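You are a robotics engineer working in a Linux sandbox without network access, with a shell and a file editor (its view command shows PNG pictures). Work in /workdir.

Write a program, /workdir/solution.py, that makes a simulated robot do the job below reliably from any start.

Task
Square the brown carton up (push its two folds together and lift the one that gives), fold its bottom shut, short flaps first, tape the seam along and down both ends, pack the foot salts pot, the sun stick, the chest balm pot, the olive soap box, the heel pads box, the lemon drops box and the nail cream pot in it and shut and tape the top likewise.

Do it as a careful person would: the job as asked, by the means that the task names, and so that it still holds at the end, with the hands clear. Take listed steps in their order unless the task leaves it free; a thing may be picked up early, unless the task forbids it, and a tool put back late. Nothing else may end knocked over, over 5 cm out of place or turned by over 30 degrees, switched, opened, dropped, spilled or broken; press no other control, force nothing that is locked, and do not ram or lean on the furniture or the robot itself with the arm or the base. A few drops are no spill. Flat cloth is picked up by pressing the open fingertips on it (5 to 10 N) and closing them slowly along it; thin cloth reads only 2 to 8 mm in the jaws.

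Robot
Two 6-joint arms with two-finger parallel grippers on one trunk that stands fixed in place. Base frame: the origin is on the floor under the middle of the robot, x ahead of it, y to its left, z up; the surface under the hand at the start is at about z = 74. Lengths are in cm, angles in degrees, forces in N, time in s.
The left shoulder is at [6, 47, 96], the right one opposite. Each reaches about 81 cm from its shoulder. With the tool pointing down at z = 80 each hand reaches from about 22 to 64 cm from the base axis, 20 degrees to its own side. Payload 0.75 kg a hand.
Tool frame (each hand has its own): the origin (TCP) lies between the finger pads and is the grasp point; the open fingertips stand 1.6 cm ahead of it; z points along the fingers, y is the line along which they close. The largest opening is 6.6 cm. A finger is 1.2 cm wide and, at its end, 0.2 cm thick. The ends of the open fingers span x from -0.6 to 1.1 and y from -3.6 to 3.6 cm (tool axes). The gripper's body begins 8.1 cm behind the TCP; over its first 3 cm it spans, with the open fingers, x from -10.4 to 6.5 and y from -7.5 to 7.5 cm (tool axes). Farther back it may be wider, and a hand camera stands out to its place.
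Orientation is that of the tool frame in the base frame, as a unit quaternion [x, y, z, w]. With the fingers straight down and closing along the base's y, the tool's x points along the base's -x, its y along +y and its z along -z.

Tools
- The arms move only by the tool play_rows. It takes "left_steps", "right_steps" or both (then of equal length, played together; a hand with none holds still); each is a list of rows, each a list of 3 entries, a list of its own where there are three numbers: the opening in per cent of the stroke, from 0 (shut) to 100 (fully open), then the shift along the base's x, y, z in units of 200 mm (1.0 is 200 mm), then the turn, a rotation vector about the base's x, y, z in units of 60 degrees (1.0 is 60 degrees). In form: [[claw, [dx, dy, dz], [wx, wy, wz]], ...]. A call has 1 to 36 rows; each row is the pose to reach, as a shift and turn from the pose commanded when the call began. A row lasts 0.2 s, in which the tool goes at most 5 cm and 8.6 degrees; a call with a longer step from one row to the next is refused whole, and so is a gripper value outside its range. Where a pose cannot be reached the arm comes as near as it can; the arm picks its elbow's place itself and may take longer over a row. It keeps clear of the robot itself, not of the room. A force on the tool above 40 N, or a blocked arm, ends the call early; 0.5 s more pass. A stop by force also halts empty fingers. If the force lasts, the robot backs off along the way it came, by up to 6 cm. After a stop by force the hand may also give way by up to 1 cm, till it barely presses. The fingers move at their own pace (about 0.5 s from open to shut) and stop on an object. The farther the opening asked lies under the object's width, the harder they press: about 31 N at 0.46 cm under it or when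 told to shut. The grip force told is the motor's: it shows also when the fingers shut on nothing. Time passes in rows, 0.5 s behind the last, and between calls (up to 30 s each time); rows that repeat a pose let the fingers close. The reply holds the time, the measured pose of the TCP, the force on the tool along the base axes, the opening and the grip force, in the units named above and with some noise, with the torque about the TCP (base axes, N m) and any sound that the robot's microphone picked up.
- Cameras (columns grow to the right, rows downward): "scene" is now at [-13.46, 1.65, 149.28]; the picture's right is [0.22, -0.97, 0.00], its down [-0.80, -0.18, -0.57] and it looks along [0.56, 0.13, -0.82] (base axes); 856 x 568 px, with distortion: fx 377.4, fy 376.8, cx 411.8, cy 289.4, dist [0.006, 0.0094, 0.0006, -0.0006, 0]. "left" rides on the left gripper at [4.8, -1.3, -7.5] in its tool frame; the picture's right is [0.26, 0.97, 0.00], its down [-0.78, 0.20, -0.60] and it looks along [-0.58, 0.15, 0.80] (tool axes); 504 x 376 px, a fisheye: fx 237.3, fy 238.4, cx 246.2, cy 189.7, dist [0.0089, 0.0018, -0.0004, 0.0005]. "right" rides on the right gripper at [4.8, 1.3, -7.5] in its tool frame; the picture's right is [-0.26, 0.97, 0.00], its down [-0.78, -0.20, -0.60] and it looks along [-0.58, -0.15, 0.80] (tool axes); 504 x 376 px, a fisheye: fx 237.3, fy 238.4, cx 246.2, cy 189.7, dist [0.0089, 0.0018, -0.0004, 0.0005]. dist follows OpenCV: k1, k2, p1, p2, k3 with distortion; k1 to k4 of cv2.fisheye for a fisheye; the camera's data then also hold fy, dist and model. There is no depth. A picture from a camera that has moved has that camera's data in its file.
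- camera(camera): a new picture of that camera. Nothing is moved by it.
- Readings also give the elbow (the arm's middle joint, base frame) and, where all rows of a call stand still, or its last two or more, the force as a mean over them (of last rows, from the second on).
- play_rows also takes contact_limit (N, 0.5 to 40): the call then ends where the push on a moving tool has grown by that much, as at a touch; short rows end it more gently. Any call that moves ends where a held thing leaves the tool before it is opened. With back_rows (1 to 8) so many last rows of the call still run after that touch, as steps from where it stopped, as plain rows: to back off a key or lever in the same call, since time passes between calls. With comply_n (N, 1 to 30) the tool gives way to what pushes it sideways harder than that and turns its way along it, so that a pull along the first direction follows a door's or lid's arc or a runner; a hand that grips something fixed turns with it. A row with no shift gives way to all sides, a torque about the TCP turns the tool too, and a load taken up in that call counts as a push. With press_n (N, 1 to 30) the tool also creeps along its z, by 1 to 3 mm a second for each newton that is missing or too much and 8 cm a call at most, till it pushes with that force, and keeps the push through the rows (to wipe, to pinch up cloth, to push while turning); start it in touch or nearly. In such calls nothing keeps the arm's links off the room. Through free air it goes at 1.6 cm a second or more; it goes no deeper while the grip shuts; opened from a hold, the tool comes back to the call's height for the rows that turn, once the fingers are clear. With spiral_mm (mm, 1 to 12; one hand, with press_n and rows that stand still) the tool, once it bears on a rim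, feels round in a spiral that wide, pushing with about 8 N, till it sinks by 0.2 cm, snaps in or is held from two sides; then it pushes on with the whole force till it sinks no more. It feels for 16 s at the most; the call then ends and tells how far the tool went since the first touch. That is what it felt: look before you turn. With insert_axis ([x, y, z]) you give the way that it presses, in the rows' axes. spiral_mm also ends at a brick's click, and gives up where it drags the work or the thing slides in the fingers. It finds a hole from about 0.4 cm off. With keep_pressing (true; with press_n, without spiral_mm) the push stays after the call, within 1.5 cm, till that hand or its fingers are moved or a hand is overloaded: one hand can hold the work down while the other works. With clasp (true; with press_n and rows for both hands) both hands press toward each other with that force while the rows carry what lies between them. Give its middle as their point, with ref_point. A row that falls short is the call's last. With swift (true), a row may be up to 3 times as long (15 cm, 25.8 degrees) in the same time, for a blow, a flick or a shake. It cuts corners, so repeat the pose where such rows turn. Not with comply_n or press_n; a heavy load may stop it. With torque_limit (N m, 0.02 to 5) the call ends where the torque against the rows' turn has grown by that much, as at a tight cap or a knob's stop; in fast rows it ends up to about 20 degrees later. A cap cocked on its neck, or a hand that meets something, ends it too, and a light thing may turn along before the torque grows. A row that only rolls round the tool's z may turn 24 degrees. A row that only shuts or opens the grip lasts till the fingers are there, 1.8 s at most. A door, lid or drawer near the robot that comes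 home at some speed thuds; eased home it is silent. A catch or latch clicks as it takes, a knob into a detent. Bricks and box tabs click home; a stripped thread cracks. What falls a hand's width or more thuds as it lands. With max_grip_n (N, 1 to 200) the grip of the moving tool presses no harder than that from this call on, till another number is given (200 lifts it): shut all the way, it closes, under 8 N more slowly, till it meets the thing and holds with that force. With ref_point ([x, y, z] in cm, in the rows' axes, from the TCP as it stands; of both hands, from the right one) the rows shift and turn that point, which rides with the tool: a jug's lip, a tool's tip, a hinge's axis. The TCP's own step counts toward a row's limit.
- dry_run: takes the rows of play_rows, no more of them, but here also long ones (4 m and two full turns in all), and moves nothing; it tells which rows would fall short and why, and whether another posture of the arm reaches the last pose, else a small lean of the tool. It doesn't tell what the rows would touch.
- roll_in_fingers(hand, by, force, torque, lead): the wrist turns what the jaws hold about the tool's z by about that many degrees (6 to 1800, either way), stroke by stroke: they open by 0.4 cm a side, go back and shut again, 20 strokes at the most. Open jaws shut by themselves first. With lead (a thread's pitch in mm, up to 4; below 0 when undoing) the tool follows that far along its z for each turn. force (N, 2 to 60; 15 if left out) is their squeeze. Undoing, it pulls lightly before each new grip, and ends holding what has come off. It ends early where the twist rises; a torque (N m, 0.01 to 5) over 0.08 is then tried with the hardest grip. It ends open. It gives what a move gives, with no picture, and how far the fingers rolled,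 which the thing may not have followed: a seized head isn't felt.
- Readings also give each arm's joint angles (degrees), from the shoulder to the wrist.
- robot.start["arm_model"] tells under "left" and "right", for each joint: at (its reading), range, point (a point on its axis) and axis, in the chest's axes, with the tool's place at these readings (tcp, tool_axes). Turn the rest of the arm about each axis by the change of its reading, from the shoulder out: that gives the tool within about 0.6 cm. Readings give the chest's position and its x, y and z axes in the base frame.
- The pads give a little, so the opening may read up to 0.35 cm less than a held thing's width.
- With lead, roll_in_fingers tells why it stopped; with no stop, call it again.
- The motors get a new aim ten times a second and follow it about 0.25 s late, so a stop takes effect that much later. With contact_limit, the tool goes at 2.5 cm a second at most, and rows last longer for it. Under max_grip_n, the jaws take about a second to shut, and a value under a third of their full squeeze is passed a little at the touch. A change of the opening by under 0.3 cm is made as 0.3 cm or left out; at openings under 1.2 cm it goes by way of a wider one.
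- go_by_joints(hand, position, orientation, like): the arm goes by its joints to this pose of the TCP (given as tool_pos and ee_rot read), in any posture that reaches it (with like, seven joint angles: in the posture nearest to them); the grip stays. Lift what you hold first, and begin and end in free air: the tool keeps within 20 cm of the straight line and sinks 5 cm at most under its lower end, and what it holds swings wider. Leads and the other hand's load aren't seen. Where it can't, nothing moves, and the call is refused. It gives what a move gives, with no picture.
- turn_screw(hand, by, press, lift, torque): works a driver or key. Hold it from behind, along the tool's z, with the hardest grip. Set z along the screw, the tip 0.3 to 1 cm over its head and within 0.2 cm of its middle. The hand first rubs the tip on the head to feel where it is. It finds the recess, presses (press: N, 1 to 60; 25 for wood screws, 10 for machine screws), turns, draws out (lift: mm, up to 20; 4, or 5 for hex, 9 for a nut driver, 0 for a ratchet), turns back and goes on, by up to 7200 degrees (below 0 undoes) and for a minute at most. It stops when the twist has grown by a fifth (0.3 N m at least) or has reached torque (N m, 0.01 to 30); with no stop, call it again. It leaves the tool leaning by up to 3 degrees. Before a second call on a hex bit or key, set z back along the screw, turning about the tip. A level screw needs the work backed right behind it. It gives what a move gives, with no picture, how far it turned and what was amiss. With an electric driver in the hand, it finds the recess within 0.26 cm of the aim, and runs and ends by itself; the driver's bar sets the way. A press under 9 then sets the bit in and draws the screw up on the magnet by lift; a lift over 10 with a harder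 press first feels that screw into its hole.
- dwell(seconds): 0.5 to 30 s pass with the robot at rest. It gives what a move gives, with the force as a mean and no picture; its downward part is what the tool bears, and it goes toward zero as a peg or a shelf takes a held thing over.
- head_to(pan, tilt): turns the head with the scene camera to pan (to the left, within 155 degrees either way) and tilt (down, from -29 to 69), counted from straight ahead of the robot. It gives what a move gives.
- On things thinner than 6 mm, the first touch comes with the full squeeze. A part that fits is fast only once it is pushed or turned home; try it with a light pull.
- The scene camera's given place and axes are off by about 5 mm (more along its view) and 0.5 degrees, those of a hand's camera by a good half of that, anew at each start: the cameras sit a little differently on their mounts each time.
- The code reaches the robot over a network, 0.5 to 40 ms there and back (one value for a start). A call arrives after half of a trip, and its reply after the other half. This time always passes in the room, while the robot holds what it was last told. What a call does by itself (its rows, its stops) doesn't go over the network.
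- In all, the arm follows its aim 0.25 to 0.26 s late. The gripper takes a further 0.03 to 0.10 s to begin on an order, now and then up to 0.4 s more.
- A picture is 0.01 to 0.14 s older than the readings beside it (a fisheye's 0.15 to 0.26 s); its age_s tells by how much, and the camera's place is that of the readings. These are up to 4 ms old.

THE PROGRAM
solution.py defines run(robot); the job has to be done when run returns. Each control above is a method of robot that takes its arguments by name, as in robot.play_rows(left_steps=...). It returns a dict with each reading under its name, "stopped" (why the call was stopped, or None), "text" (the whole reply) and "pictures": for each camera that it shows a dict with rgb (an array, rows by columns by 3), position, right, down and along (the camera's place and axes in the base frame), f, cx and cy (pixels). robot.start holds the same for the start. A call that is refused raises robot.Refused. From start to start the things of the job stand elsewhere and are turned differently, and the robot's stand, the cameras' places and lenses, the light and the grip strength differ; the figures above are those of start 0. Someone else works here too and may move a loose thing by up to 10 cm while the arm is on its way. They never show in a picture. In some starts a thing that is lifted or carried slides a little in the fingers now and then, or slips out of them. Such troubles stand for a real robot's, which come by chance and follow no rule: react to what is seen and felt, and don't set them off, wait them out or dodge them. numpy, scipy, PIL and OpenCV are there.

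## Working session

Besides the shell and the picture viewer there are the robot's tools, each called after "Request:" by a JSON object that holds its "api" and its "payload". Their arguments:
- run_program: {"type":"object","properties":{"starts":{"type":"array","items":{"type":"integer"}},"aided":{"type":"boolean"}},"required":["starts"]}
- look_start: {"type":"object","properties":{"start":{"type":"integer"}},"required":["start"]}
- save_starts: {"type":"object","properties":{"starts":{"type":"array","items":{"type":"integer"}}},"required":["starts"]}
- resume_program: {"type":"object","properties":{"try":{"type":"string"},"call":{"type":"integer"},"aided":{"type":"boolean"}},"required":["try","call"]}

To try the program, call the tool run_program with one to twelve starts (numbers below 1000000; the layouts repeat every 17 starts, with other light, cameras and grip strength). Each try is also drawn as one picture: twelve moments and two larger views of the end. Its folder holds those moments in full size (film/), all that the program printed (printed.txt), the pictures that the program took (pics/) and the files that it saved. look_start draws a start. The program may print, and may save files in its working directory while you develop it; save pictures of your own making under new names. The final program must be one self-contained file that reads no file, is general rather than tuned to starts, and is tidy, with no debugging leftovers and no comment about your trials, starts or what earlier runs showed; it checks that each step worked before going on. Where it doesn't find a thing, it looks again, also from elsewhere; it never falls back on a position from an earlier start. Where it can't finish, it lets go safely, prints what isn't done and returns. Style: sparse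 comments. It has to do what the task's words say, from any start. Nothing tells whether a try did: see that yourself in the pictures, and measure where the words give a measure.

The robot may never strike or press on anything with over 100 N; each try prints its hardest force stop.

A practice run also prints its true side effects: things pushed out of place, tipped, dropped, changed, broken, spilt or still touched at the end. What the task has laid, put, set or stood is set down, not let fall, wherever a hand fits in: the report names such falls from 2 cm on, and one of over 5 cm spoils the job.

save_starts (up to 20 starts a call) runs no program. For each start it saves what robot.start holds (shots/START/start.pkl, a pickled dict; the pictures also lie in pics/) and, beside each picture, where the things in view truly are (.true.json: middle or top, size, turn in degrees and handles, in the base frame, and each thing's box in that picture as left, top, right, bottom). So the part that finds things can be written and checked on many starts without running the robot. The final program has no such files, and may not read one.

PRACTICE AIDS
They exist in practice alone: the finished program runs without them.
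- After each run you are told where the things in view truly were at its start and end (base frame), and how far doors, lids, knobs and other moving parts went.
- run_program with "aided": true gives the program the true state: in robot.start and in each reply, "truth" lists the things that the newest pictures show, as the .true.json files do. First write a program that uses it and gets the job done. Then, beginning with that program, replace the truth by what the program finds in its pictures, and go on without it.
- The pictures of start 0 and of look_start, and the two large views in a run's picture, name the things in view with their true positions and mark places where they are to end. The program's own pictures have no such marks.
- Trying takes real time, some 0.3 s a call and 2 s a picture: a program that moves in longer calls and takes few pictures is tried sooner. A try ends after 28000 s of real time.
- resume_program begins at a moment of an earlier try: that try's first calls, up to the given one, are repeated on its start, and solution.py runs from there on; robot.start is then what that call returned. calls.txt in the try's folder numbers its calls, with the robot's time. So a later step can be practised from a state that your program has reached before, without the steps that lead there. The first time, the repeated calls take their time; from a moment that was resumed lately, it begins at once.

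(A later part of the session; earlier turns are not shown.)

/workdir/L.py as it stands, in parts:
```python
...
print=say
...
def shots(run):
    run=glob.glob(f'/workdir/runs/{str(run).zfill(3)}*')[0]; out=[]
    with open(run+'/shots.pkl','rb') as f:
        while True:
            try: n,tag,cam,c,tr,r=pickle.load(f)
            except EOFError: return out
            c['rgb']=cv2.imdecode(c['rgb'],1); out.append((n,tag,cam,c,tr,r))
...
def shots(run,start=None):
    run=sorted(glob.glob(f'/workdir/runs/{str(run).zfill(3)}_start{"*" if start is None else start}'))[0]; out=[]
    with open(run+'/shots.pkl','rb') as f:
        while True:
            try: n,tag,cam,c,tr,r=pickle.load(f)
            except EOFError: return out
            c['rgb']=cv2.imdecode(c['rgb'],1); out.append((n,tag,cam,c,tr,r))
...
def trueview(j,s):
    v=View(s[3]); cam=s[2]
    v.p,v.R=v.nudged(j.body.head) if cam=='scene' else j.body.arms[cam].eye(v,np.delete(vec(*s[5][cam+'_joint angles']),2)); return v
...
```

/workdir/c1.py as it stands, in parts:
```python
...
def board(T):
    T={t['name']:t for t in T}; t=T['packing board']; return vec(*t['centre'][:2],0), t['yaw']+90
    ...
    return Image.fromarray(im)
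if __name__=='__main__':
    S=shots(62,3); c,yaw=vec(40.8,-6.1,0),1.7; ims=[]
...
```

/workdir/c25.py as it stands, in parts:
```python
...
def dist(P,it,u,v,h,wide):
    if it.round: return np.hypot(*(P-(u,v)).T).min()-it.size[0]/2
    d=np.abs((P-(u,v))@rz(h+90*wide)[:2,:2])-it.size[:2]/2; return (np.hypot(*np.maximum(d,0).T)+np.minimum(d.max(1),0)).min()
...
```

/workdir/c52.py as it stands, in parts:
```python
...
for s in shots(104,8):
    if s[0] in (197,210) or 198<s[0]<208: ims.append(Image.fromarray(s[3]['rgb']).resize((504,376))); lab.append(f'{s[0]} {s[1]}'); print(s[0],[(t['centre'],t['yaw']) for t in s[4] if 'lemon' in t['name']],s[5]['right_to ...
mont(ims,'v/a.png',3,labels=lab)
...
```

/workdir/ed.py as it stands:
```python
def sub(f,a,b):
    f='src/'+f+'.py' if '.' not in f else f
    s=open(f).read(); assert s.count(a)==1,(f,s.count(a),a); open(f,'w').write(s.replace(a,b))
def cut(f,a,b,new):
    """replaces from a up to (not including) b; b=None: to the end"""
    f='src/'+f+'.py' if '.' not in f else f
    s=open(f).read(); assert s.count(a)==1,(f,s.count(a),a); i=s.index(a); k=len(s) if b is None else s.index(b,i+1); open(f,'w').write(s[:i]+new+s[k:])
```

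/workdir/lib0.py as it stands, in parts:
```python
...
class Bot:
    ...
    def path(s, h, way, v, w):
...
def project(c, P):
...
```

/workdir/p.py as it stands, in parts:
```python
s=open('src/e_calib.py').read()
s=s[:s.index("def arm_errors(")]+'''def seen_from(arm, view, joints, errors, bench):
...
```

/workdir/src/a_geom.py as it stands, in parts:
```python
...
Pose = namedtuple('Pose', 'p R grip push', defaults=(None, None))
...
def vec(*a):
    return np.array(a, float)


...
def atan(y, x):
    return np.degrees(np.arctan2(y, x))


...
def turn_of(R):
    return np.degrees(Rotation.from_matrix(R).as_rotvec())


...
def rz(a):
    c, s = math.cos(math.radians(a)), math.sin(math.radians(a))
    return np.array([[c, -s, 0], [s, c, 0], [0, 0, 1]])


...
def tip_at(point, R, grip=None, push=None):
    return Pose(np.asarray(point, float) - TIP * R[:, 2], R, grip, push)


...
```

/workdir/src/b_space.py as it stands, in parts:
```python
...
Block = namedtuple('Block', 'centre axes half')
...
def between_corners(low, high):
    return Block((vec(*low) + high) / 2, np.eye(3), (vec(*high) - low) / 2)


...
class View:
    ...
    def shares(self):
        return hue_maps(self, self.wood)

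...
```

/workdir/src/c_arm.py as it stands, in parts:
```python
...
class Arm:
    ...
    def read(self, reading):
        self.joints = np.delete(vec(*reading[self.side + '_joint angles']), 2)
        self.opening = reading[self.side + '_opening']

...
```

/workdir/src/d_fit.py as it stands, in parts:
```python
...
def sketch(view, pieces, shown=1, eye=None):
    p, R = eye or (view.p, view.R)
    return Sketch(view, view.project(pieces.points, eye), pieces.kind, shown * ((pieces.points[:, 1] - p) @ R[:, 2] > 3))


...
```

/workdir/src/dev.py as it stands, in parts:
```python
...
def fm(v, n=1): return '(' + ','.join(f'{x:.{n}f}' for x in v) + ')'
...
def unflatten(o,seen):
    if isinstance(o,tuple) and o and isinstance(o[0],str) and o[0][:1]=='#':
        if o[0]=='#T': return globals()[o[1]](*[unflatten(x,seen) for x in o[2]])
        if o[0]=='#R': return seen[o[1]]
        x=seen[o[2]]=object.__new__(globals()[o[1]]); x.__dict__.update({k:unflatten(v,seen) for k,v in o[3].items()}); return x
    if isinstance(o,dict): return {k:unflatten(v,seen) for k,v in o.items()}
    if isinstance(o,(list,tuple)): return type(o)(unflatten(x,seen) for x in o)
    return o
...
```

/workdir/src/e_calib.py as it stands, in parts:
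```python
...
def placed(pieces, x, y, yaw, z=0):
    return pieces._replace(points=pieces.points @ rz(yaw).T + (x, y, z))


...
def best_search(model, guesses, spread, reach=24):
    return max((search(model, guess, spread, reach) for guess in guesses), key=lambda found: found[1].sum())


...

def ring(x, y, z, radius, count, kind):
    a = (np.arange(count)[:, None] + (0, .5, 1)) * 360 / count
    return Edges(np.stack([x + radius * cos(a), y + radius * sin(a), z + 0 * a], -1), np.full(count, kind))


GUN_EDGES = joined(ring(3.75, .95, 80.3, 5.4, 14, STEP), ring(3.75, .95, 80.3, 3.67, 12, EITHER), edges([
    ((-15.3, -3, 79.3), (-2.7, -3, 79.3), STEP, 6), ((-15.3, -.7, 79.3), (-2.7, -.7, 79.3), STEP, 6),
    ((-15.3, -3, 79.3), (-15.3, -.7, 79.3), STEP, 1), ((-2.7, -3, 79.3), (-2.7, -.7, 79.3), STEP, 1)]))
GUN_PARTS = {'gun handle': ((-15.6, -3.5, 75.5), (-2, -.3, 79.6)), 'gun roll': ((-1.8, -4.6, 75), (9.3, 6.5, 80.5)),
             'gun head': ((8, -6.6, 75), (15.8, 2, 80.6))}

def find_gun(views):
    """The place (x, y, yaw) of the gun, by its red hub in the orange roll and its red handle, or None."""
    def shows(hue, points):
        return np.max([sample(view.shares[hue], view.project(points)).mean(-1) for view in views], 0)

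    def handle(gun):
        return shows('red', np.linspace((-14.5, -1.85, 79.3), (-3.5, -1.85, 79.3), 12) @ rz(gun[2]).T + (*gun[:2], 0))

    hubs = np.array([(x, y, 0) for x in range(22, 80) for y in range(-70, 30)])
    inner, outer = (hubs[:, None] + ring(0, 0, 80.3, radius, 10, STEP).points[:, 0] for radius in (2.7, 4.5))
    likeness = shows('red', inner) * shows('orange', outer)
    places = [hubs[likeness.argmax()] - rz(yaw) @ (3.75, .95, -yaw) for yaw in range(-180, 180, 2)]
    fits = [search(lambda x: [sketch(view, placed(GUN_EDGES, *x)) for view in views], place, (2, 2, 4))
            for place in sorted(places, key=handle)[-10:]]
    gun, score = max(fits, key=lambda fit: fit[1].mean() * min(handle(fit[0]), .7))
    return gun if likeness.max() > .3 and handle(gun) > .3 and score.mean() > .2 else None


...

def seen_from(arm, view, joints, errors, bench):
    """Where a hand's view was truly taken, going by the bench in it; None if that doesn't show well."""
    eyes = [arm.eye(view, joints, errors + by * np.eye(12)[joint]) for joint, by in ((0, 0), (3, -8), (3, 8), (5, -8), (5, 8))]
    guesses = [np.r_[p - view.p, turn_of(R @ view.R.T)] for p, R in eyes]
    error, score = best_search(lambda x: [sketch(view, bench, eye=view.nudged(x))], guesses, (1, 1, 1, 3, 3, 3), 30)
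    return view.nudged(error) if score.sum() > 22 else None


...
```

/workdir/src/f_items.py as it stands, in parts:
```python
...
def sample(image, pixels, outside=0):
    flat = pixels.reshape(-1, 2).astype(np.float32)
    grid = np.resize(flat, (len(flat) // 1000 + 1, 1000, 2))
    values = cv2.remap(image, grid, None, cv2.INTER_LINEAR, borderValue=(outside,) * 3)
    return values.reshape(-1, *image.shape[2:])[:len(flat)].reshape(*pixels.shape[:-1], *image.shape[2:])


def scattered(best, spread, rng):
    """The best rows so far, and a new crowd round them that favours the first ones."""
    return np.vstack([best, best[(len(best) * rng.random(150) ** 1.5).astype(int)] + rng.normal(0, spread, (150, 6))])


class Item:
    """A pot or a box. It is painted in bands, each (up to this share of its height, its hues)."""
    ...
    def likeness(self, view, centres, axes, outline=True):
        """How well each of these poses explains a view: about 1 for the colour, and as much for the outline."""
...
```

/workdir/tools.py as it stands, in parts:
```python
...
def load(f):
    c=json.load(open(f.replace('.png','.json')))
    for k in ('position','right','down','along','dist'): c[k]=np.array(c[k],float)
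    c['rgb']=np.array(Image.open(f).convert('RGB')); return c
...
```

```bash
cd /workdir && cat > /tmp/e4.py <<'E'
from ed import *
s=open('src/e_calib.py').read(); a,b,c=s.index('def ring('),s.index('def find_gun('),s.index('def seen_from(')
head=s[a:b].rstrip('\n'); open('src/e_calib.py','w').write(s[:a]+s[c:])
open('src/f_jgun.py','w').write('''

# ---------------------------------------------------------------- finding the tape gun

'''+head+'''
GRIP, HUB = vec(-9, -1.85, 77.8), vec(3.75, .95, 77.8)
GUN_HANDLE = Item('handle', (12.6, 2.3, 3), 'red', (1, 'red'))
GUN_ROLL = Item('roll', (10.8, 5), 'orange', (0, 'orange', 'red'), (.99, 'orange'), (1, 'orange', 'red'))
GUN_RESTS = (0, 0), (0, 180), (-21, -90), (-7, 90)


def gun_at(x, y, yaw):
    """The pose of the handle's middle, for a gun that lies hub up on the board."""
    return Pose(rz(yaw) @ GRIP + (x, y, 0), rz(yaw))


def gun_blocks(handle):
    blocks = {name: between_corners(*corners) for name, corners in GUN_PARTS.items()}
    return {name: Block(handle.p + handle.R @ (b.centre - GRIP), handle.R, b.half) for name, b in blocks.items()}


def find_handle(views):
    """The pose of the handle's middle, however the gun lies, or None. The first view is the head's."""
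    rng = np.random.default_rng(0)
    spots = np.array([(x, y, 78) for x in np.arange(18, 90, 1.5) for y in np.arange(-70, 40, 1.5)])
    red = sample(cv2.blur(views[0].shares['red'], (5, 5)), views[0].project(spots))
    crowd = np.array([(*spot, yaw, *rest) for spot in spots[np.argsort(-red)[:50]] for yaw in range(0, 360, 12)
                      for rest in GUN_RESTS])
    for i in range(14):
        places, axes = crowd[:, :3], Rotation.from_euler('ZYX', crowd[:, 3:], True).as_matrix()
        score = np.mean([GUN_HANDLE.likeness(view, places, axes, i > 1) +
                         GUN_ROLL.likeness(view, places + axes @ (HUB - GRIP), axes, i > 1) / 2 for view in views], 0)
        order = np.argsort(-score)[:16]
        crowd = scattered(crowd[order], vec(1, 1, .4, 6, 3, 6) * .82 ** i, rng)
    return Pose(places[order[0]], axes[order[0]]) if score.max() > 1 else None  #D SCORE


def gun_place(views, handle):
    """The exact place (x, y, yaw) of the gun by its outline; None unless it lies hub up."""
    if handle.R[2, 2] < .9:
        return None
    hub, yaw = handle.p + handle.R @ (HUB - GRIP), atan(handle.R[1, 0], handle.R[0, 0])
    guesses = [(*(hub - rz(yaw + by) @ HUB)[:2], yaw + by) for by in (0, -2, 2)]
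    return best_search(lambda x: [sketch(view, placed(GUN_EDGES, *x)) for view in views], guesses, (1.5, 1.5, 2))[0]
'''.replace('  #D SCORE',''))
E
python /tmp/e4.py; cat > c75.py <<'E'
from L import *
import os
src=open('src/f_jgun.py').read(); f=src[src.index('def find_handle('):src.index('def gun_place')]
exec(f[:f.index('    return Pose(')]+'    return Pose(places[order[0]], axes[order[0]]), score.max()\n')
def old(views,near):
    guesses = [near + g for g in itertools.product((0, -6, 6), (0, -6, 6), (0,))]
    return best_search(lambda x: [sketch(v, placed(GUN_EDGES, *x)) for v in views], guesses, (3, 3, 5))[0]
def fit(views,ref):
    t=time.time(); h,s=find_handle(views); t=time.time()-t; o=old(views,ref); P=gun_at(*o); g=gun_place(views,h)
    return f's{s:.2f} {fm(h.p-P.p)}{fm(turn_of(h.R@P.R.T),0)} '+('None' if g is None else 'ok' if np.abs(g-o).max()<.3 else fm(g-o))
if __name__=='__main__':
  for d in sorted(glob.glob('runs/1[0-3]*_start*')):
    C=sorted(glob.glob(d+'/ck_s*.pkl'))
    if not C or not os.path.exists(d+'/shots.pkl'): continue
    j=unflatten(pickle.load(open(C[0],'rb'))[1],{}); run,start=d[5:].split('_start'); S=shots(run,start); out=[]
    def V(s):
        v=trueview(j,s); v.wood=j.body.wood[s[2]]; return v
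    out.append(fit([V([s for s in S if s[2]=='scene'][0])],j.gun))
    for a,b in list(zip(S,S[1:])):
        if a[2]=='scene' and b[2]=='right' and b[0]==a[0]+1 and abs(b[5]['right_tool_pos'][2]-87)<2.5 and math.dist(b[5]['right_tool_pos'][:2],j.gun[:2]+(-4.3,-1.85))<4:
            out.append('G '+fit([V(a),V(b)],j.gun)); break
    for a,b in [(a,b) for a,b in zip(S,S[2:]) if a[2]=='scene' and a[1]=='seen' and b[2]=='right' and b[0]==a[0]+2][-1:]:
        out+=['W '+fit([V(a),V(b)],j.gun)]
    print(d[5:],*out,sep=' | ',flush=True)
E
time timeout 570 python c75.py
```

```text
101_start0 | s3.14 (0.2,-0.1,0.1)(-5,0,1) ok | G s2.46 (-0.0,-0.0,-0.1)(0,-2,-0) ok | W s1.98 (0.2,0.1,0.4)(-8,-0,-0) ok
103_start3 | s3.35 (0.3,-0.0,0.0)(0,-0,1) (-0.0,0.0,0.4) | G s2.53 (0.6,-0.1,-0.2)(2,2,1) ok | W s2.06 (0.3,0.1,0.3)(-2,1,-0) ok
104_start10 | s3.40 (-0.3,0.4,0.7)(-1,-0,0) ok
106_start11 | s3.80 (0.2,-0.0,0.1)(-2,1,-1) ok | G s2.47 (0.6,-0.1,-0.2)(2,2,-0) ok | W s1.78 (-0.0,0.4,0.7)(-3,2,-1) ok
108_start14 | s2.67 (-0.2,0.7,1.0)(-8,-1,4) ok | G s2.62 (0.7,-0.0,-0.1)(3,3,0) ok | W s2.06 (0.1,0.2,0.5)(-5,0,-1) ok
109_start9 | s3.76 (0.1,0.2,0.5)(-12,-1,1) ok | W s2.03 (0.2,-0.1,0.2)(-3,0,0) ok
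112_start16 | s3.94 (0.7,-0.6,-0.7)(-4,-2,1) ok | G s2.59 (0.7,-0.1,-0.3)(-1,1,1) ok | W s1.91 (0.4,0.1,0.2)(-5,1,-1) ok
116_start25 | s3.65 (0.3,-0.1,0.1)(-4,1,0) ok | G s2.42 (0.6,-0.1,0.0)(1,1,0) ok | W s2.61 (0.7,-0.2,-0.2)(-5,-0,1) ok
126_start10 | s3.42 (0.6,-0.5,-0.5)(-4,-0,1) ok | G s2.21 (0.1,-0.2,-0.1)(1,-0,1) ok | W s2.89 (0.6,-0.1,-0.2)(-2,-0,1) ok
130_start46 | s3.80 (0.1,-0.1,0.1)(-1,1,-0) ok
real	0m16.705s
user	0m21.019s
sys	0m0.557s
```

```bash
cd /workdir && ls && wc -l src/*.py && cat src/f_jgun.py && cat src/j_tape.py
```

```text
L.py
c1.py
c10.py
c11.py
c12.py
c13.py
c14.py
c15.py
c16.py
c17.py
c18.py
c19.py
c2.py
c20.py
c21.py
c22.py
c23.py
c24.py
c25.py
c26.py
c27.py
c28.py
c29.py
c3.py
c30.py
c31.py
c32.py
c33.py
c34.py
c35.py
c36.py
c37.py
c38.py
c39.py
c4.py
c40.py
c41.py
c42.py
c43.py
c44.py
c45.py
c46.py
c47.py
c48.py
c49.py
c5.py
c50.py
c51.py
c52.py
c53.py
c54.py
c55.py
c56.py
c57.py
c58.py
c59.py
c6.py
c60.py
c61.py
c62.py
c63.py
c64.py
c65.py
c66.out
c66.py
c67.py
c68.py
c69.py
c7.py
c70.py
c71.py
c72.py
c73.py
c74.py
c75.py
c8.py
c9.py
cal62.pkl
cal62b.pkl
cd.py
cn.py
e.py
e2.py
e2_main.py
e_wall.py
ed.py
fake.py
fin.py
hd.py
lg.sh
lib0.py
mk2.py
mk3.py
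mont.py
old
p.py
peek_sol.py
pics
pm.py
pm2.py
q.py
runs
shots
sl.py
solution.py
src
start0
t1.py
tools.py
unused.py
v
wrapl.py
    92 src/a_geom.py
   166 src/b_space.py
   327 src/c_arm.py
    88 src/d_fit.py
   126 src/dev.py
   141 src/e_calib.py
   235 src/f_items.py
    53 src/f_jgun.py
   157 src/f_shell.py
   165 src/g_bench.py
   225 src/h_goods.py
   390 src/i_fold.py
   258 src/j_tape.py
    98 src/k_turn.py
    52 src/l_pack.py
    47 src/m_job.py
  2620 total


# ---------------------------------------------------------------- finding the tape gun

def ring(x, y, z, radius, count, kind):
    a = (np.arange(count)[:, None] + (0, .5, 1)) * 360 / count
    return Edges(np.stack([x + radius * cos(a), y + radius * sin(a), z + 0 * a], -1), np.full(count, kind))


GUN_EDGES = joined(ring(3.75, .95, 80.3, 5.4, 14, STEP), ring(3.75, .95, 80.3, 3.67, 12, EITHER), edges([
    ((-15.3, -3, 79.3), (-2.7, -3, 79.3), STEP, 6), ((-15.3, -.7, 79.3), (-2.7, -.7, 79.3), STEP, 6),
    ((-15.3, -3, 79.3), (-15.3, -.7, 79.3), STEP, 1), ((-2.7, -3, 79.3), (-2.7, -.7, 79.3), STEP, 1)]))
GUN_PARTS = {'gun handle': ((-15.6, -3.5, 75.5), (-2, -.3, 79.6)), 'gun roll': ((-1.8, -4.6, 75), (9.3, 6.5, 80.5)),
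             'gun head': ((8, -6.6, 75), (15.8, 2, 80.6))}
GRIP, HUB = vec(-9, -1.85, 77.8), vec(3.75, .95, 77.8)
GUN_HANDLE = Item('handle', (12.6, 2.3, 3), 'red', (1, 'red'))
GUN_ROLL = Item('roll', (10.8, 5), 'orange', (0, 'orange', 'red'), (.99, 'orange'), (1, 'orange', 'red'))
GUN_RESTS = (0, 0), (0, 180), (-21, -90), (-7, 90)


def gun_at(x, y, yaw):
    """The pose of the handle's middle, for a gun that lies hub up on the board."""
    return Pose(rz(yaw) @ GRIP + (x, y, 0), rz(yaw))


def gun_blocks(handle):
    blocks = {name: between_corners(*corners) for name, corners in GUN_PARTS.items()}
    return {name: Block(handle.p + handle.R @ (b.centre - GRIP), handle.R, b.half) for name, b in blocks.items()}


def find_handle(views):
    """The pose of the handle's middle, however the gun lies, or None. The first view is the head's."""
    rng = np.random.default_rng(0)
    spots = np.array([(x, y, 78) for x in np.arange(18, 90, 1.5) for y in np.arange(-70, 40, 1.5)])
    red = sample(cv2.blur(views[0].shares['red'], (5, 5)), views[0].project(spots))
    crowd = np.array([(*spot, yaw, *rest) for spot in spots[np.argsort(-red)[:50]] for yaw in range(0, 360, 12)
                      for rest in GUN_RESTS])
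    for i in range(14):
        places, axes = crowd[:, :3], Rotation.from_euler('ZYX', crowd[:, 3:], True).as_matrix()
        score = np.mean([GUN_HANDLE.likeness(view, places, axes, i > 1) +
                         GUN_ROLL.likeness(view, places + axes @ (HUB - GRIP), axes, i > 1) / 2 for view in views], 0)
        order = np.argsort(-score)[:16]
        crowd = scattered(crowd[order], vec(1, 1, .4, 6, 3, 6) * .82 ** i, rng)
    return Pose(places[order[0]], axes[order[0]]) if score.max() > 1 else None


def gun_place(views, handle):
    """The exact place (x, y, yaw) of the gun by its outline; None unless it lies hub up."""
    if handle.R[2, 2] < .9:
        return None
    hub, yaw = handle.p + handle.R @ (HUB - GRIP), atan(handle.R[1, 0], handle.R[0, 0])
    guesses = [(*(hub - rz(yaw + by) @ HUB)[:2], yaw + by) for by in (0, -2, 2)]
    return best_search(lambda x: [sketch(view, placed(GUN_EDGES, *x)) for view in views], guesses, (1.5, 1.5, 2))[0]


# ---------------------------------------------------------------- the tape gun

ROLLER, HANDLE, NOSE, BALANCE = vec(13.75, -5, 77.8), vec(-4.3, -1.85, 77.8), vec(15.5, -5, BOARD), vec(3.2, -1, 77.6)
DROOP, GUN_WEIGHT = 40, 4.2
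GUN_BALLS = vec(*((3.75 + 3 * cos(a), .95 + 3 * sin(a), 77.8, 2.9) for a in range(0, 360, 45)), (13.75, -5, 77.8, 2.6),
                (11, -1, 77.8, 2.8), *((x, -1.85, 77.8, 2) for x in (-14, -11, -8)))
HANGING_EDGES = joined(
    ring(3.75, .95, 80.2, 5.3, 14, STEP), ring(3.75, .95, 80.2, 3.6, 12, EITHER), ring(14, -5, 80.3, 1.4, 6, STEP),
    edges([((-15, -2.8, 76.4), (-3, -2.8, 76.4), STEP, 6), ((-15, -1, 79.1), (-9, -1, 79.1), STEP, 3),
           ((-15.4, -1, 76.6), (-15.4, -1, 79), STEP, 1)]))

# The roller's place along the seam and its height, the gun's lean, and the push along and down.
# On the left wall, a lean under 45 degrees brings the blade to the tape.
BESIDE = (-18, 1, 8)
TO_THE_WALL = ((-14.5, -4.2, 15), (-12.5, -4.2, 15, 4), (-11.8, -4.2, 15, 9), (-11.8, -3, 15, 9))
UP_THE_WALL = ((-11.8, 0, 15, 9), (-12.5, 1, 15, 3))
ONTO_THE_TOP = ((-12.3, 3, 15), (-9.5, 3.2, 25), (-9.5, 1.8, 30, 0, 8), (-8.5, 1.8, 30, 3, 8), (-3, 1.8, 30, 3, 8))
ALONG_THE_TOP = ((7, 1.7, 36, 3, 8), (12.6, 1.5, 48, 3, 8))
ROUND_THE_EDGE = ((13.5, 2.6, 54), (15, 1.5, 66), (14.6, -1.6, 68))
DOWN_THE_WALL = ((13.5, -1.1, 68), (12.2, -.9, 68, -9), (12.2, -2.4, 68, -9, 3))
CUT, TAIL = ((12.2, 0, 68, -9), (12.2, 0, 38, -8), (14, 0, 38)), 2.2
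AWAY = ((18, -2, 35), (17, 7, 25))

# How far above the raising way the gun comes down again, so that its nose doesn't meet the board steeply.
LANDING = 3, 3, 3, 2, 1.3, 1

# Steps for over_flaps that make room for the roller.
BESIDE_THE_SEAM = (HOLDING, (-1, 2.5, 2.8), (5.5, 0, 2.8), (5.5, 0, .9), (5.5, 0, .9, 20))


def gun_hold(droop):
    """The tool's pose as seen from the roller, when the gun droops so far in the jaws."""
    return Pose(HANDLE - ROLLER, ry(-droop) @ rz(180) @ DOWN, 0)


def raising_way(gun, roll, aside):
    """Lifts the handle while the nose rests: first the gun swivels in the jaws, then the hand tips along."""
    handle, way = rz(gun[2]) @ HANDLE + (*gun[:2], 0), []
    for t in np.linspace(0, 1, 6):
        G = rz(gun[2] - 25 * t) @ ry(DROOP * t / .6)
        way.append(Pose(vec(*handle[:2] + (0, aside * t), BOARD + G[2] @ (HANDLE - NOSE)),
                        G @ rx(roll * (1 - t)) @ gun_hold(min(DROOP * t / .6, DROOP)).R, 0))
    return way + [shifted(way[-1], vec(0, aside / 3.5, 5))]


def find_hold(view, tool, hold):
    """How the gun hangs in the jaws, if it is near this hold."""
    def changed(x):
        R = turn((0, x[3], x[4]))
        return hold._replace(p=hold.p - x[:3], R=R @ hold.R)

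    def model(x):
        held = changed(x)
        points = (HANGING_EDGES.points - ROLLER - held.p) @ held.R @ tool.R.T + tool.p
        return [sketch(view, HANGING_EDGES._replace(points=points))]

    x, score = best_search(model, [(.8, 0, 0, droop, 0) for droop in (0, -8, 8)], (1, .2, .5, 4, 1.5), 12)
    return changed(x) if score.sum() > 7 else None


class Taper(Folder):
    def rolling(self, y, z, lean, along=0, down=0):
        lean = min(lean, self.steepest)
        G, hold = rx(-lean) @ rz(180) @ ry(90), self.gun_hold
        push = (vec(0, along, -down), -hold.p @ hold.R) if along or down else None
        return self.carton.at(Pose(vec(max(0, lean - 38) / 75, y, z) + G @ hold.p, G @ hold.R, 0, push))

    def roller(self):
        """Where the roller is on the carton."""
        tool, hold = self.right.pose, self.gun_hold
        return (tool.p - tool.R @ hold.R.T @ hold.p - self.carton.top) @ self.carton.R

    def see_gun(self, *views):
        """Finds the gun in these views, or else with the hand drawn back."""
        body, arm = self.body, self.right
        gun = find_gun(views) if views else None
        for pose in (WATCH['right'], PARKED['right']):
            if gun is None:
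                body.travel(arm, pose)
                gun = find_gun([body.look(), body.look(arm)])
        self.note_gun(gun)  #D print('gun', gun, self.gun_home)

    def with_gun(self, way, **how):
        """Moves the hand that holds the tape gun. Should that slip out, it looks where it fell."""
        body, arm = self.body, self.right
        done = body.move(arm, way, **how)
        if not done:
            body.grip(arm, 0)
        if arm.opening < 1.5:
            self.let_go(arm)
            self.see_gun()
            raise Failed('the tape gun slipped')
        if not done:
            raise Failed('the tape gun was stopped')

    def roll(self, steps, speed=.8):
        """Returns the sounds that it made."""
        self.body.sounds = []
        self.with_gun([self.rolling(*step) for step in steps], speed=speed, spin=5, hold=1)
        heard = list(self.body.sounds)  #D gunlog(self, steps[-1])
        return heard

    def seam_in_reach(self):
        """Also settles how far the gun leans at the left wall, where the arm's reach ends."""
        steps = BESIDE, *TO_THE_WALL, *ONTO_THE_TOP, *ALONG_THE_TOP, *ROUND_THE_EDGE, *DOWN_THE_WALL, *AWAY
        blocks = self.body.obstacles('carton', *GUN_PARTS)
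        for self.steepest in (68, 64, 60, 56):
            if self.leeway(self.right, [self.rolling(*step) for step in steps], blocks, 0) > 1:
                return True
        return False

    def gun_way(self):
        hold, blocks = gun_hold(DROOP), self.body.obstacles(*GUN_PARTS)[2:]
        hanging = carried(GUN_BALLS, Pose(-HANDLE @ hold.R, hold.R.T))
        ways = [raising_way(self.gun, -roll, aside) + [self.rolling(*BESIDE)] for aside in (7, 5, 3) for roll in range(11)]
        return self.roomiest(self.right, [pinch_way(way[0], STROKE, 9) + way for way in ways], .8, GUN_PARTS,
                             lambda way: min(gap(carried(hanging, pose), blocks) for pose in filled(way[4:])) - .4)

    def grasp_gun(self):
        body, arm = self.body, self.right
        for _ in range(4):
            self.approach(right=self.gun_way())
            was = self.gun
            self.see_gun(body.look(), body.look(arm))
            if self.gun_home is None or math.dist(was[:2], self.gun[:2]) > 3:
                self.gun_home = self.gun
            if math.dist(was[:2], self.gun[:2]) < 1:
                break
        way = self.gun_way()
        if math.dist(arm.aim.p, way[0].p) > 3:
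            self.approach(right=way)
        if body.move(arm, way[:2], speed=1.2, options=FIRM):
            body.move(arm, way[2])
        if not 1.7 < arm.opening < 2.9:
            body.move(arm, way[1::-1], speed=1.5)
            raise Failed('the hand missed the tape gun')
        return way

    def take_gun(self):
        arm, self.gun_hold = self.right, gun_hold(DROOP)
        for again in (True, True, False):
            try:
                way = self.grasp_gun()
                arm.load = GUN_WEIGHT / 2, np.zeros(3)
                self.with_gun(way[3:6], speed=1.2, options={'max_grip_n': 10}, hold=1)
                self.with_gun(way[5], options=FIRM, hold=2)
                self.with_gun(way[6:8], speed=1.2, spin=5)
                arm.load = GUN_WEIGHT, (BALANCE - HANDLE) @ self.gun_hold.R
                self.with_gun(way[8:], speed=2, spin=6)
                return
            except Failed as trouble:
                if arm.load or not again:
                    raise
                print(f'Once more: {trouble}.')

    def put_gun_back(self):
        body, arm = self.body, self.right
        roller = self.roller()
        if abs(roller[0]) < 6 and roller[1] > -17:
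            side = np.sign(roller[1]) * 2.5 * (roller[2] < 1)
            self.roll([(roller[1] + side, roller[2] + .5, 25), (roller[1] + side, 7, 25), (-18, 7, 10), BESIDE], 2.5)
        hold = find_hold(body.look(), arm.pose, self.gun_hold) or self.gun_hold
        self.gun_hold = gun_hold(DROOP)  #D print('hold', hold.p - gun_hold(DROOP).p, turn_of(hold.R @ gun_hold(DROOP).R.T))
        self.gun = self.gun_home + ((hold.p - self.gun_hold.p)[0], 0, 0)
        way = self.gun_way()
        self.with_gun(way[:7:-1], speed=2.5, spin=6)
        body.settle(arm)
        arm.load = GUN_WEIGHT / 2, np.zeros(3)
        body.move(arm, [shifted(pose, up * Z) for pose, up in zip(way[7:1:-1], LANDING)], speed=1.2, spin=5)  #D gunlog(self, 'landed')
        arm.empty()
        body.grip(arm, STROKE)
        body.move(arm, way[0], speed=2)
        self.see_gun(body.look(), body.look(arm))

    def gun_astray(self):
        """How far the gun is out of its place, in parts of what is allowed."""
        return max(math.dist(self.gun[:2], self.gun_home[:2]) / 5, abs(wrap(self.gun[2] - self.gun_home[2])) / 30)

    def stow_gun(self):
        self.see_gun()
        if self.gun_astray() > .6:
            self.take_gun()
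            self.put_gun_back()
        if self.gun_astray() > .9:
            raise Failed('the tape gun does not lie in its place')

    def lay_strip(self):
        """One strip up the right wall, along the seam and down the left wall; says whether it ran unbroken."""
        body, arm = self.body, self.right
        if not (pushing(self.left.aim) or self.press_shut()):
            raise Failed('the flaps are not held down')
        body.settle(arm)
        hold = find_hold(body.look(), arm.pose, self.gun_hold)
        if hold is None:
            raise Failed('the tape gun is not to be seen in the hand')
        self.gun_hold = hold  #D print('hold', hold.p - gun_hold(DROOP).p, turn_of(hold.R @ gun_hold(DROOP).R.T))
        if not self.seam_in_reach():
            raise Failed('the seam is out of reach')
        #D print('steepest', self.steepest)
        self.roll(TO_THE_WALL[:1], 2)
        body.settle(arm)
        self.roll(TO_THE_WALL[1:])
        heard = [self.roll(UP_THE_WALL), self.roll(ONTO_THE_TOP)]
        if 'rip' not in heard[1] or not self.hold_down(*BESIDE_THE_SEAM):
            return False
        heard.append(self.roll(ALONG_THE_TOP))
        self.roll(ROUND_THE_EDGE)
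        trailing = np.clip(self.roller()[2] - ROUND_THE_EDGE[-1][1], -1, 1.5)
        heard.append(self.roll([(y, z - trailing, *rest) for y, z, *rest in DOWN_THE_WALL])[:1])
        for down in (5, 7):
            if self.roller()[2] > -TAIL:
                self.roll([(12.2, -2.6 - trailing, 68, -9, down)])
        depth = min(self.roller()[2], -TAIL)
        for more in (0, 8):
            if 'snap' in self.roll([(y, depth, lean - more * (lean < 45), *push) for y, _, lean, *push in CUT]):
                break
        self.roll(AWAY, 2)
        return all('rip' in sounds and 'snap' not in sounds for sounds in heard)

    def tape_seen(self):
        """At which places of the strip there is tape to be seen."""
        views, carton = [self.look()], self.carton
        for arm in (self.left, self.right):
            outward = arm.sign * carton.R[:, 1]
            views.append(self.peek(arm, carton.top + LONG * outward, distance=12, side=unit(outward + Z)))
        return np.any([carton.taped(view) for view in views], 0)

    def seal(self):
        """Folds the upper end shut and tapes it."""
        for tries_left in range(5, -1, -1):
            if self.carton.shut:
                taped = self.tape_seen()  #D print(self.strips, taped * 1)
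                if taped.all() and (any(self.strips) or len(self.strips) > 1):
                    break
                if not taped[2:-2].any():
                    self.reopened()
            if not tries_left:
                raise Failed('the seam does not get taped')
            if self.carton.shut:
                self.put_in_place()
                self.approach(left=[self.carton.at(over_flaps(*step)) for step in ((0, 3, 8), HOLDING)])
                self.press_shut()
            else:
                self.make_ready_to_fold()
                if not self.fold_flaps():
                    self.reopened()
                    continue
            views = self.see_carton(self.right)
            if self.carton.gapes(views) or not self.seam_in_reach():
                self.reopened()
                continue
            self.take_gun()  #D gunlog(self, 'ready')
            self.strips.append(self.lay_strip())
            self.put_gun_back()
            self.lift_off()
            self.see_carton()
```

```bash
cd /workdir && cat src/g_bench.py && cat src/m_job.py
```

```text
# ---------------------------------------------------------------- the bench and what stands on it

PARKED = {side: Pose(vec(31, 41 * k, 108), DOWN, STROKE) for side, k in SIDE.items()}


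class Bench:
    """Knows where things are, and looks for them."""

    def __init__(self, robot):
        self.body = Body(robot)
        self.left, self.right = self.body.left, self.body.right
        self.items = goods()
        self.board = self.flat = self.gun = self.gun_home = self.carton = None
        self.gun_hold, self.steepest, self.strips = gun_hold(DROOP), 68, []

    def park(self, *arms):
        for arm in arms:
            try:
                self.body.travel(arm, PARKED[arm.side])
            except Failed:
                for each in (self.body.other(arm), arm):
                    self.body.travel(each, PARKED[each.side])

    def get_ready(self):
        body = self.body
        body.things = {'bench': between_corners((0, -70, 0), (110, 70, 86)), 'sheet': between_corners((64, -70, 0), (110, 70, 104))}
        body.take(body.robot.head_to(pan=0, tilt=50))
        self.park(self.left, self.right)
        scene = body.look()
        board, flat = find_bench(scene)
        body.furniture = furniture(find_booth(scene))
        shots = []
        for arm in (self.left, self.right):
            for q in SURVEY:
                body.travel(arm, arm.pose_at(vec(*q)))
                shots.append((arm, body.look(arm), arm.joints))
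            self.park(arm)
        self.board, self.flat = fit_errors(body, scene, shots, board, flat)
        for arm, view, joints in shots:
            view.p, view.R = arm.eye(view, joints)
        for side in SIDE:
            body.wood[side] = wood_tone([view for arm, view, _ in shots if arm.side == side], self.board)
        scene.p, scene.R = scene.nudged(body.head)
        scene.wood = body.wood['scene'] = wood_tone([scene], self.board)
        board = Block(vec(*self.board[:2], TABLE), rz(self.board[2]), vec(17, 47, BOARD - TABLE))
        body.furniture = [board, *furniture(find_booth(scene))]
        body.things = {'sheet': find_sheet(scene)}
        self.note_flat(self.flat)
        self.note_gun(find_gun([scene]))

    def note_flat(self, flat):
        self.flat = flat
        self.body.things['carton'] = Block(vec(*flat[:2], BOARD), rz(flat[2]), vec(12.8, 18.6, 1.4))

    def note_gun(self, gun):
        if gun is None:
            raise Failed('the tape gun is not to be seen lying on its side')
        self.gun = gun
        self.body.things.update(gun_blocks(gun))

    def floor(self, points):
        """The height of what bears a thing under each point."""
        sheet = self.body.things['sheet']
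        on_board = (np.abs((points[..., :2] - self.board[:2]) @ rz(self.board[2])[:2, :2]) < (17, 47)).all(-1)
        depth, across, _ = np.moveaxis((points - sheet.centre) @ sheet.axes, -1, 0)
        slope = np.where(np.abs(across) < sheet.half[1], points[..., 2] - (depth + sheet.half[0]) / sheet.axes[2, 0], 0)
        inside = self.carton.encloses(points) if self.carton else False
        return np.maximum(np.where(inside, CARTON_FLOOR, np.where(on_board, BOARD, TABLE)), slope)

    def look(self, arm=None):
        view = self.body.look(arm)
        view.hide(*(block for name, block in self.body.things.items() if name in GUN_PARTS))
        return view

    def peek(self, arm, point, views=(), distance=15, side=(0, 0, 0)):
        """A hand's view of a point, from that side, or from another than these views, with nothing in between."""
        blocks, options = self.body.obstacles(), []
        screens = [block for block in self.body.things.values() if gap(vec((*point, 2)), [block]) > 0]
        for heading, tilt, far in itertools.product(range(-150, 151, 30), (10, 30, 50, 70), (0, 8)):
            R = rz(heading) @ ry(-tilt) @ DOWN
            pose = Pose(point - (distance + far) * R[:, 2], R, STROKE)
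            sight = unit(point - pose.p - R @ (4.8, 0, -7.5))
            alike = sum(max(0, unit(point - view.p) @ sight - .6) for view in views) + sight @ side
            screened = gap(np.linspace((*point, 1), (*point - 24 * sight, 1), 13), screens) < 0
            cost = 400 * alike + 200 * screened + 5 * far + tilt / 3
            options += [(cost + np.abs(q - arm.q).max() / 3, q) for q in arm.postures(pose, 8)]
        for _, q in sorted(options, key=lambda option: option[0]):
            if gap(arm.balls(q), blocks) > 3:
                self.body.travel(arm, arm.pose_at(q)._replace(grip=STROKE))
                return self.look(arm)
        raise Failed(f'the {arm.side} hand gets no view of {point.round()}')

    def arm_for(self, point):
        return self.left if point[1] > 0 else self.right

    def note(self, item):
        self.body.things[item.name] = item.block()

    def places_of(self, item, view):
        """Where a view may show an item, the likeliest first."""
        found = [(item.fit([view], self.floor, place), item.centre, item.axes) for place in item.likely_places(view, self.floor)]
        taken, places = [other.centre for other in self.items if other.known and other is not item], []
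        for score, centre, axes in sorted(found, key=lambda entry: -entry[0]):
            if score > .5 and centre[2] < 88 and all(math.dist(centre, place) > 3 for place in taken):
                taken.append(centre)
                places.append((centre, axes))
        return places

    def take_stock(self):
        """Notes where the head's camera shows the goods that are not yet known, or no longer where they were."""
        self.park(self.left, self.right)
        scene = self.look()
        for item in self.items:
            if item.known and not (self.carton and self.carton.encloses(item.centre)) and not item.shows_near(scene):
                item.lose(item.centre)
        for item in sorted(self.items, key=lambda item: item.mark not in GAUDY):
            for item.centre, item.axes in () if item.known else self.places_of(item, scene)[:1]:
                item.views = [scene]
                self.note(item)

    def outlooks(self, lost_at):
        """Views of where a thing was lost, then of the whole bench: the head's, then the hands'."""
        if lost_at is not None:
            self.park(self.body.other(self.arm_for(lost_at)))
            with contextlib.suppress(Failed):
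                yield self.peek(self.arm_for(lost_at), lost_at, distance=20)
        self.park(self.left, self.right)
        yield self.look()
        for arm in (self.left, self.right):
            for x, y in ((58, 14), (55, 34), (36, 36), (30, 10)):
                with contextlib.suppress(Failed):
                    yield self.peek(arm, vec(x, self.board[1] + y * arm.sign, 77), distance=22)
            self.park(arm)

    def inspect(self, item, view):
        """Takes a close look where a view has shown an item; says whether it is there."""
        place, views = item.centre, [view]
        arm = self.arm_for(place)
        self.note(item)
        self.park(self.body.other(arm))
        for _ in range(2):
            views.append(self.peek(arm, place, views))
            score = item.fit(views, self.floor, place)
            if item.tilt < 1 and score > 1:
                break
        self.note(item)
        in_sight = np.mean([item.in_sight(view) for view in views])
        item.known = score > .7 * in_sight and any(item.shows_in(view) for view in views[1:])
        item.views = views if item.known else []
        return item.known

    def find(self, item):
        likeliest = self.body.things.get(item.name)
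        if item.views and self.inspect(item, item.views[0]):
            return
        for view in self.outlooks(item.lost_at):
            for item.centre, item.axes in self.places_of(item, view):
                if self.inspect(item, view):
                    return
        self.body.things.pop(item.name, None)
        if likeliest:
            self.body.things[item.name] = likeliest
        raise Failed(f'the {item.name} is not to be found')


# ---------------------------------------------------------------- the job

class Job(Packer):
    def stages(self):
        stow = 'putting the tape gun back', self.stow_gun
        return [('finding the bench', self.get_ready), ('clearing the goods out of the way', self.clear_bench),
                ('squaring the carton up', self.square_up), ('standing it up', self.stand_up),
                ('folding and taping its bottom', self.seal), stow, ('turning it over', self.turn_over),
                ('packing the goods', self.pack_all), ('folding and taping its top', self.seal), stow,
                ('drawing the hands back', lambda: self.park(self.left, self.right))]

    def withdraw(self):
        """After a mishap the hands let go and draw back."""
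        if self.right.load:
            self.put_gun_back()
        for arm in (self.left, self.right):
            with contextlib.suppress(Failed):
                self.let_go(arm)
                self.park(arm)

    def do(self, stage):
        """Does a stage, and after a mishap goes on with it from what is then seen. Returns the trouble that is left."""
        for tries_left in (3, 2, 1, 0):
            try:
                stage()
                return None
            except Failed as trouble:
                with contextlib.suppress(Failed):
                    self.withdraw()
                    if self.carton and tries_left:
                        self.see_carton()
                if not tries_left or self.right.load:
                    return trouble
                print(f'Once more: {trouble}.')


def run(robot):
    job = Job(robot)
    stages = job.stages()
    for i, (_, stage) in enumerate(stages):
        trouble = job.do(stage)
        if trouble:
            print(f'Stopped, because {trouble}. Not done: {"; ".join(name for name, _ in stages[i:])}.')
            return
    print('The carton is packed, shut and taped.')
```

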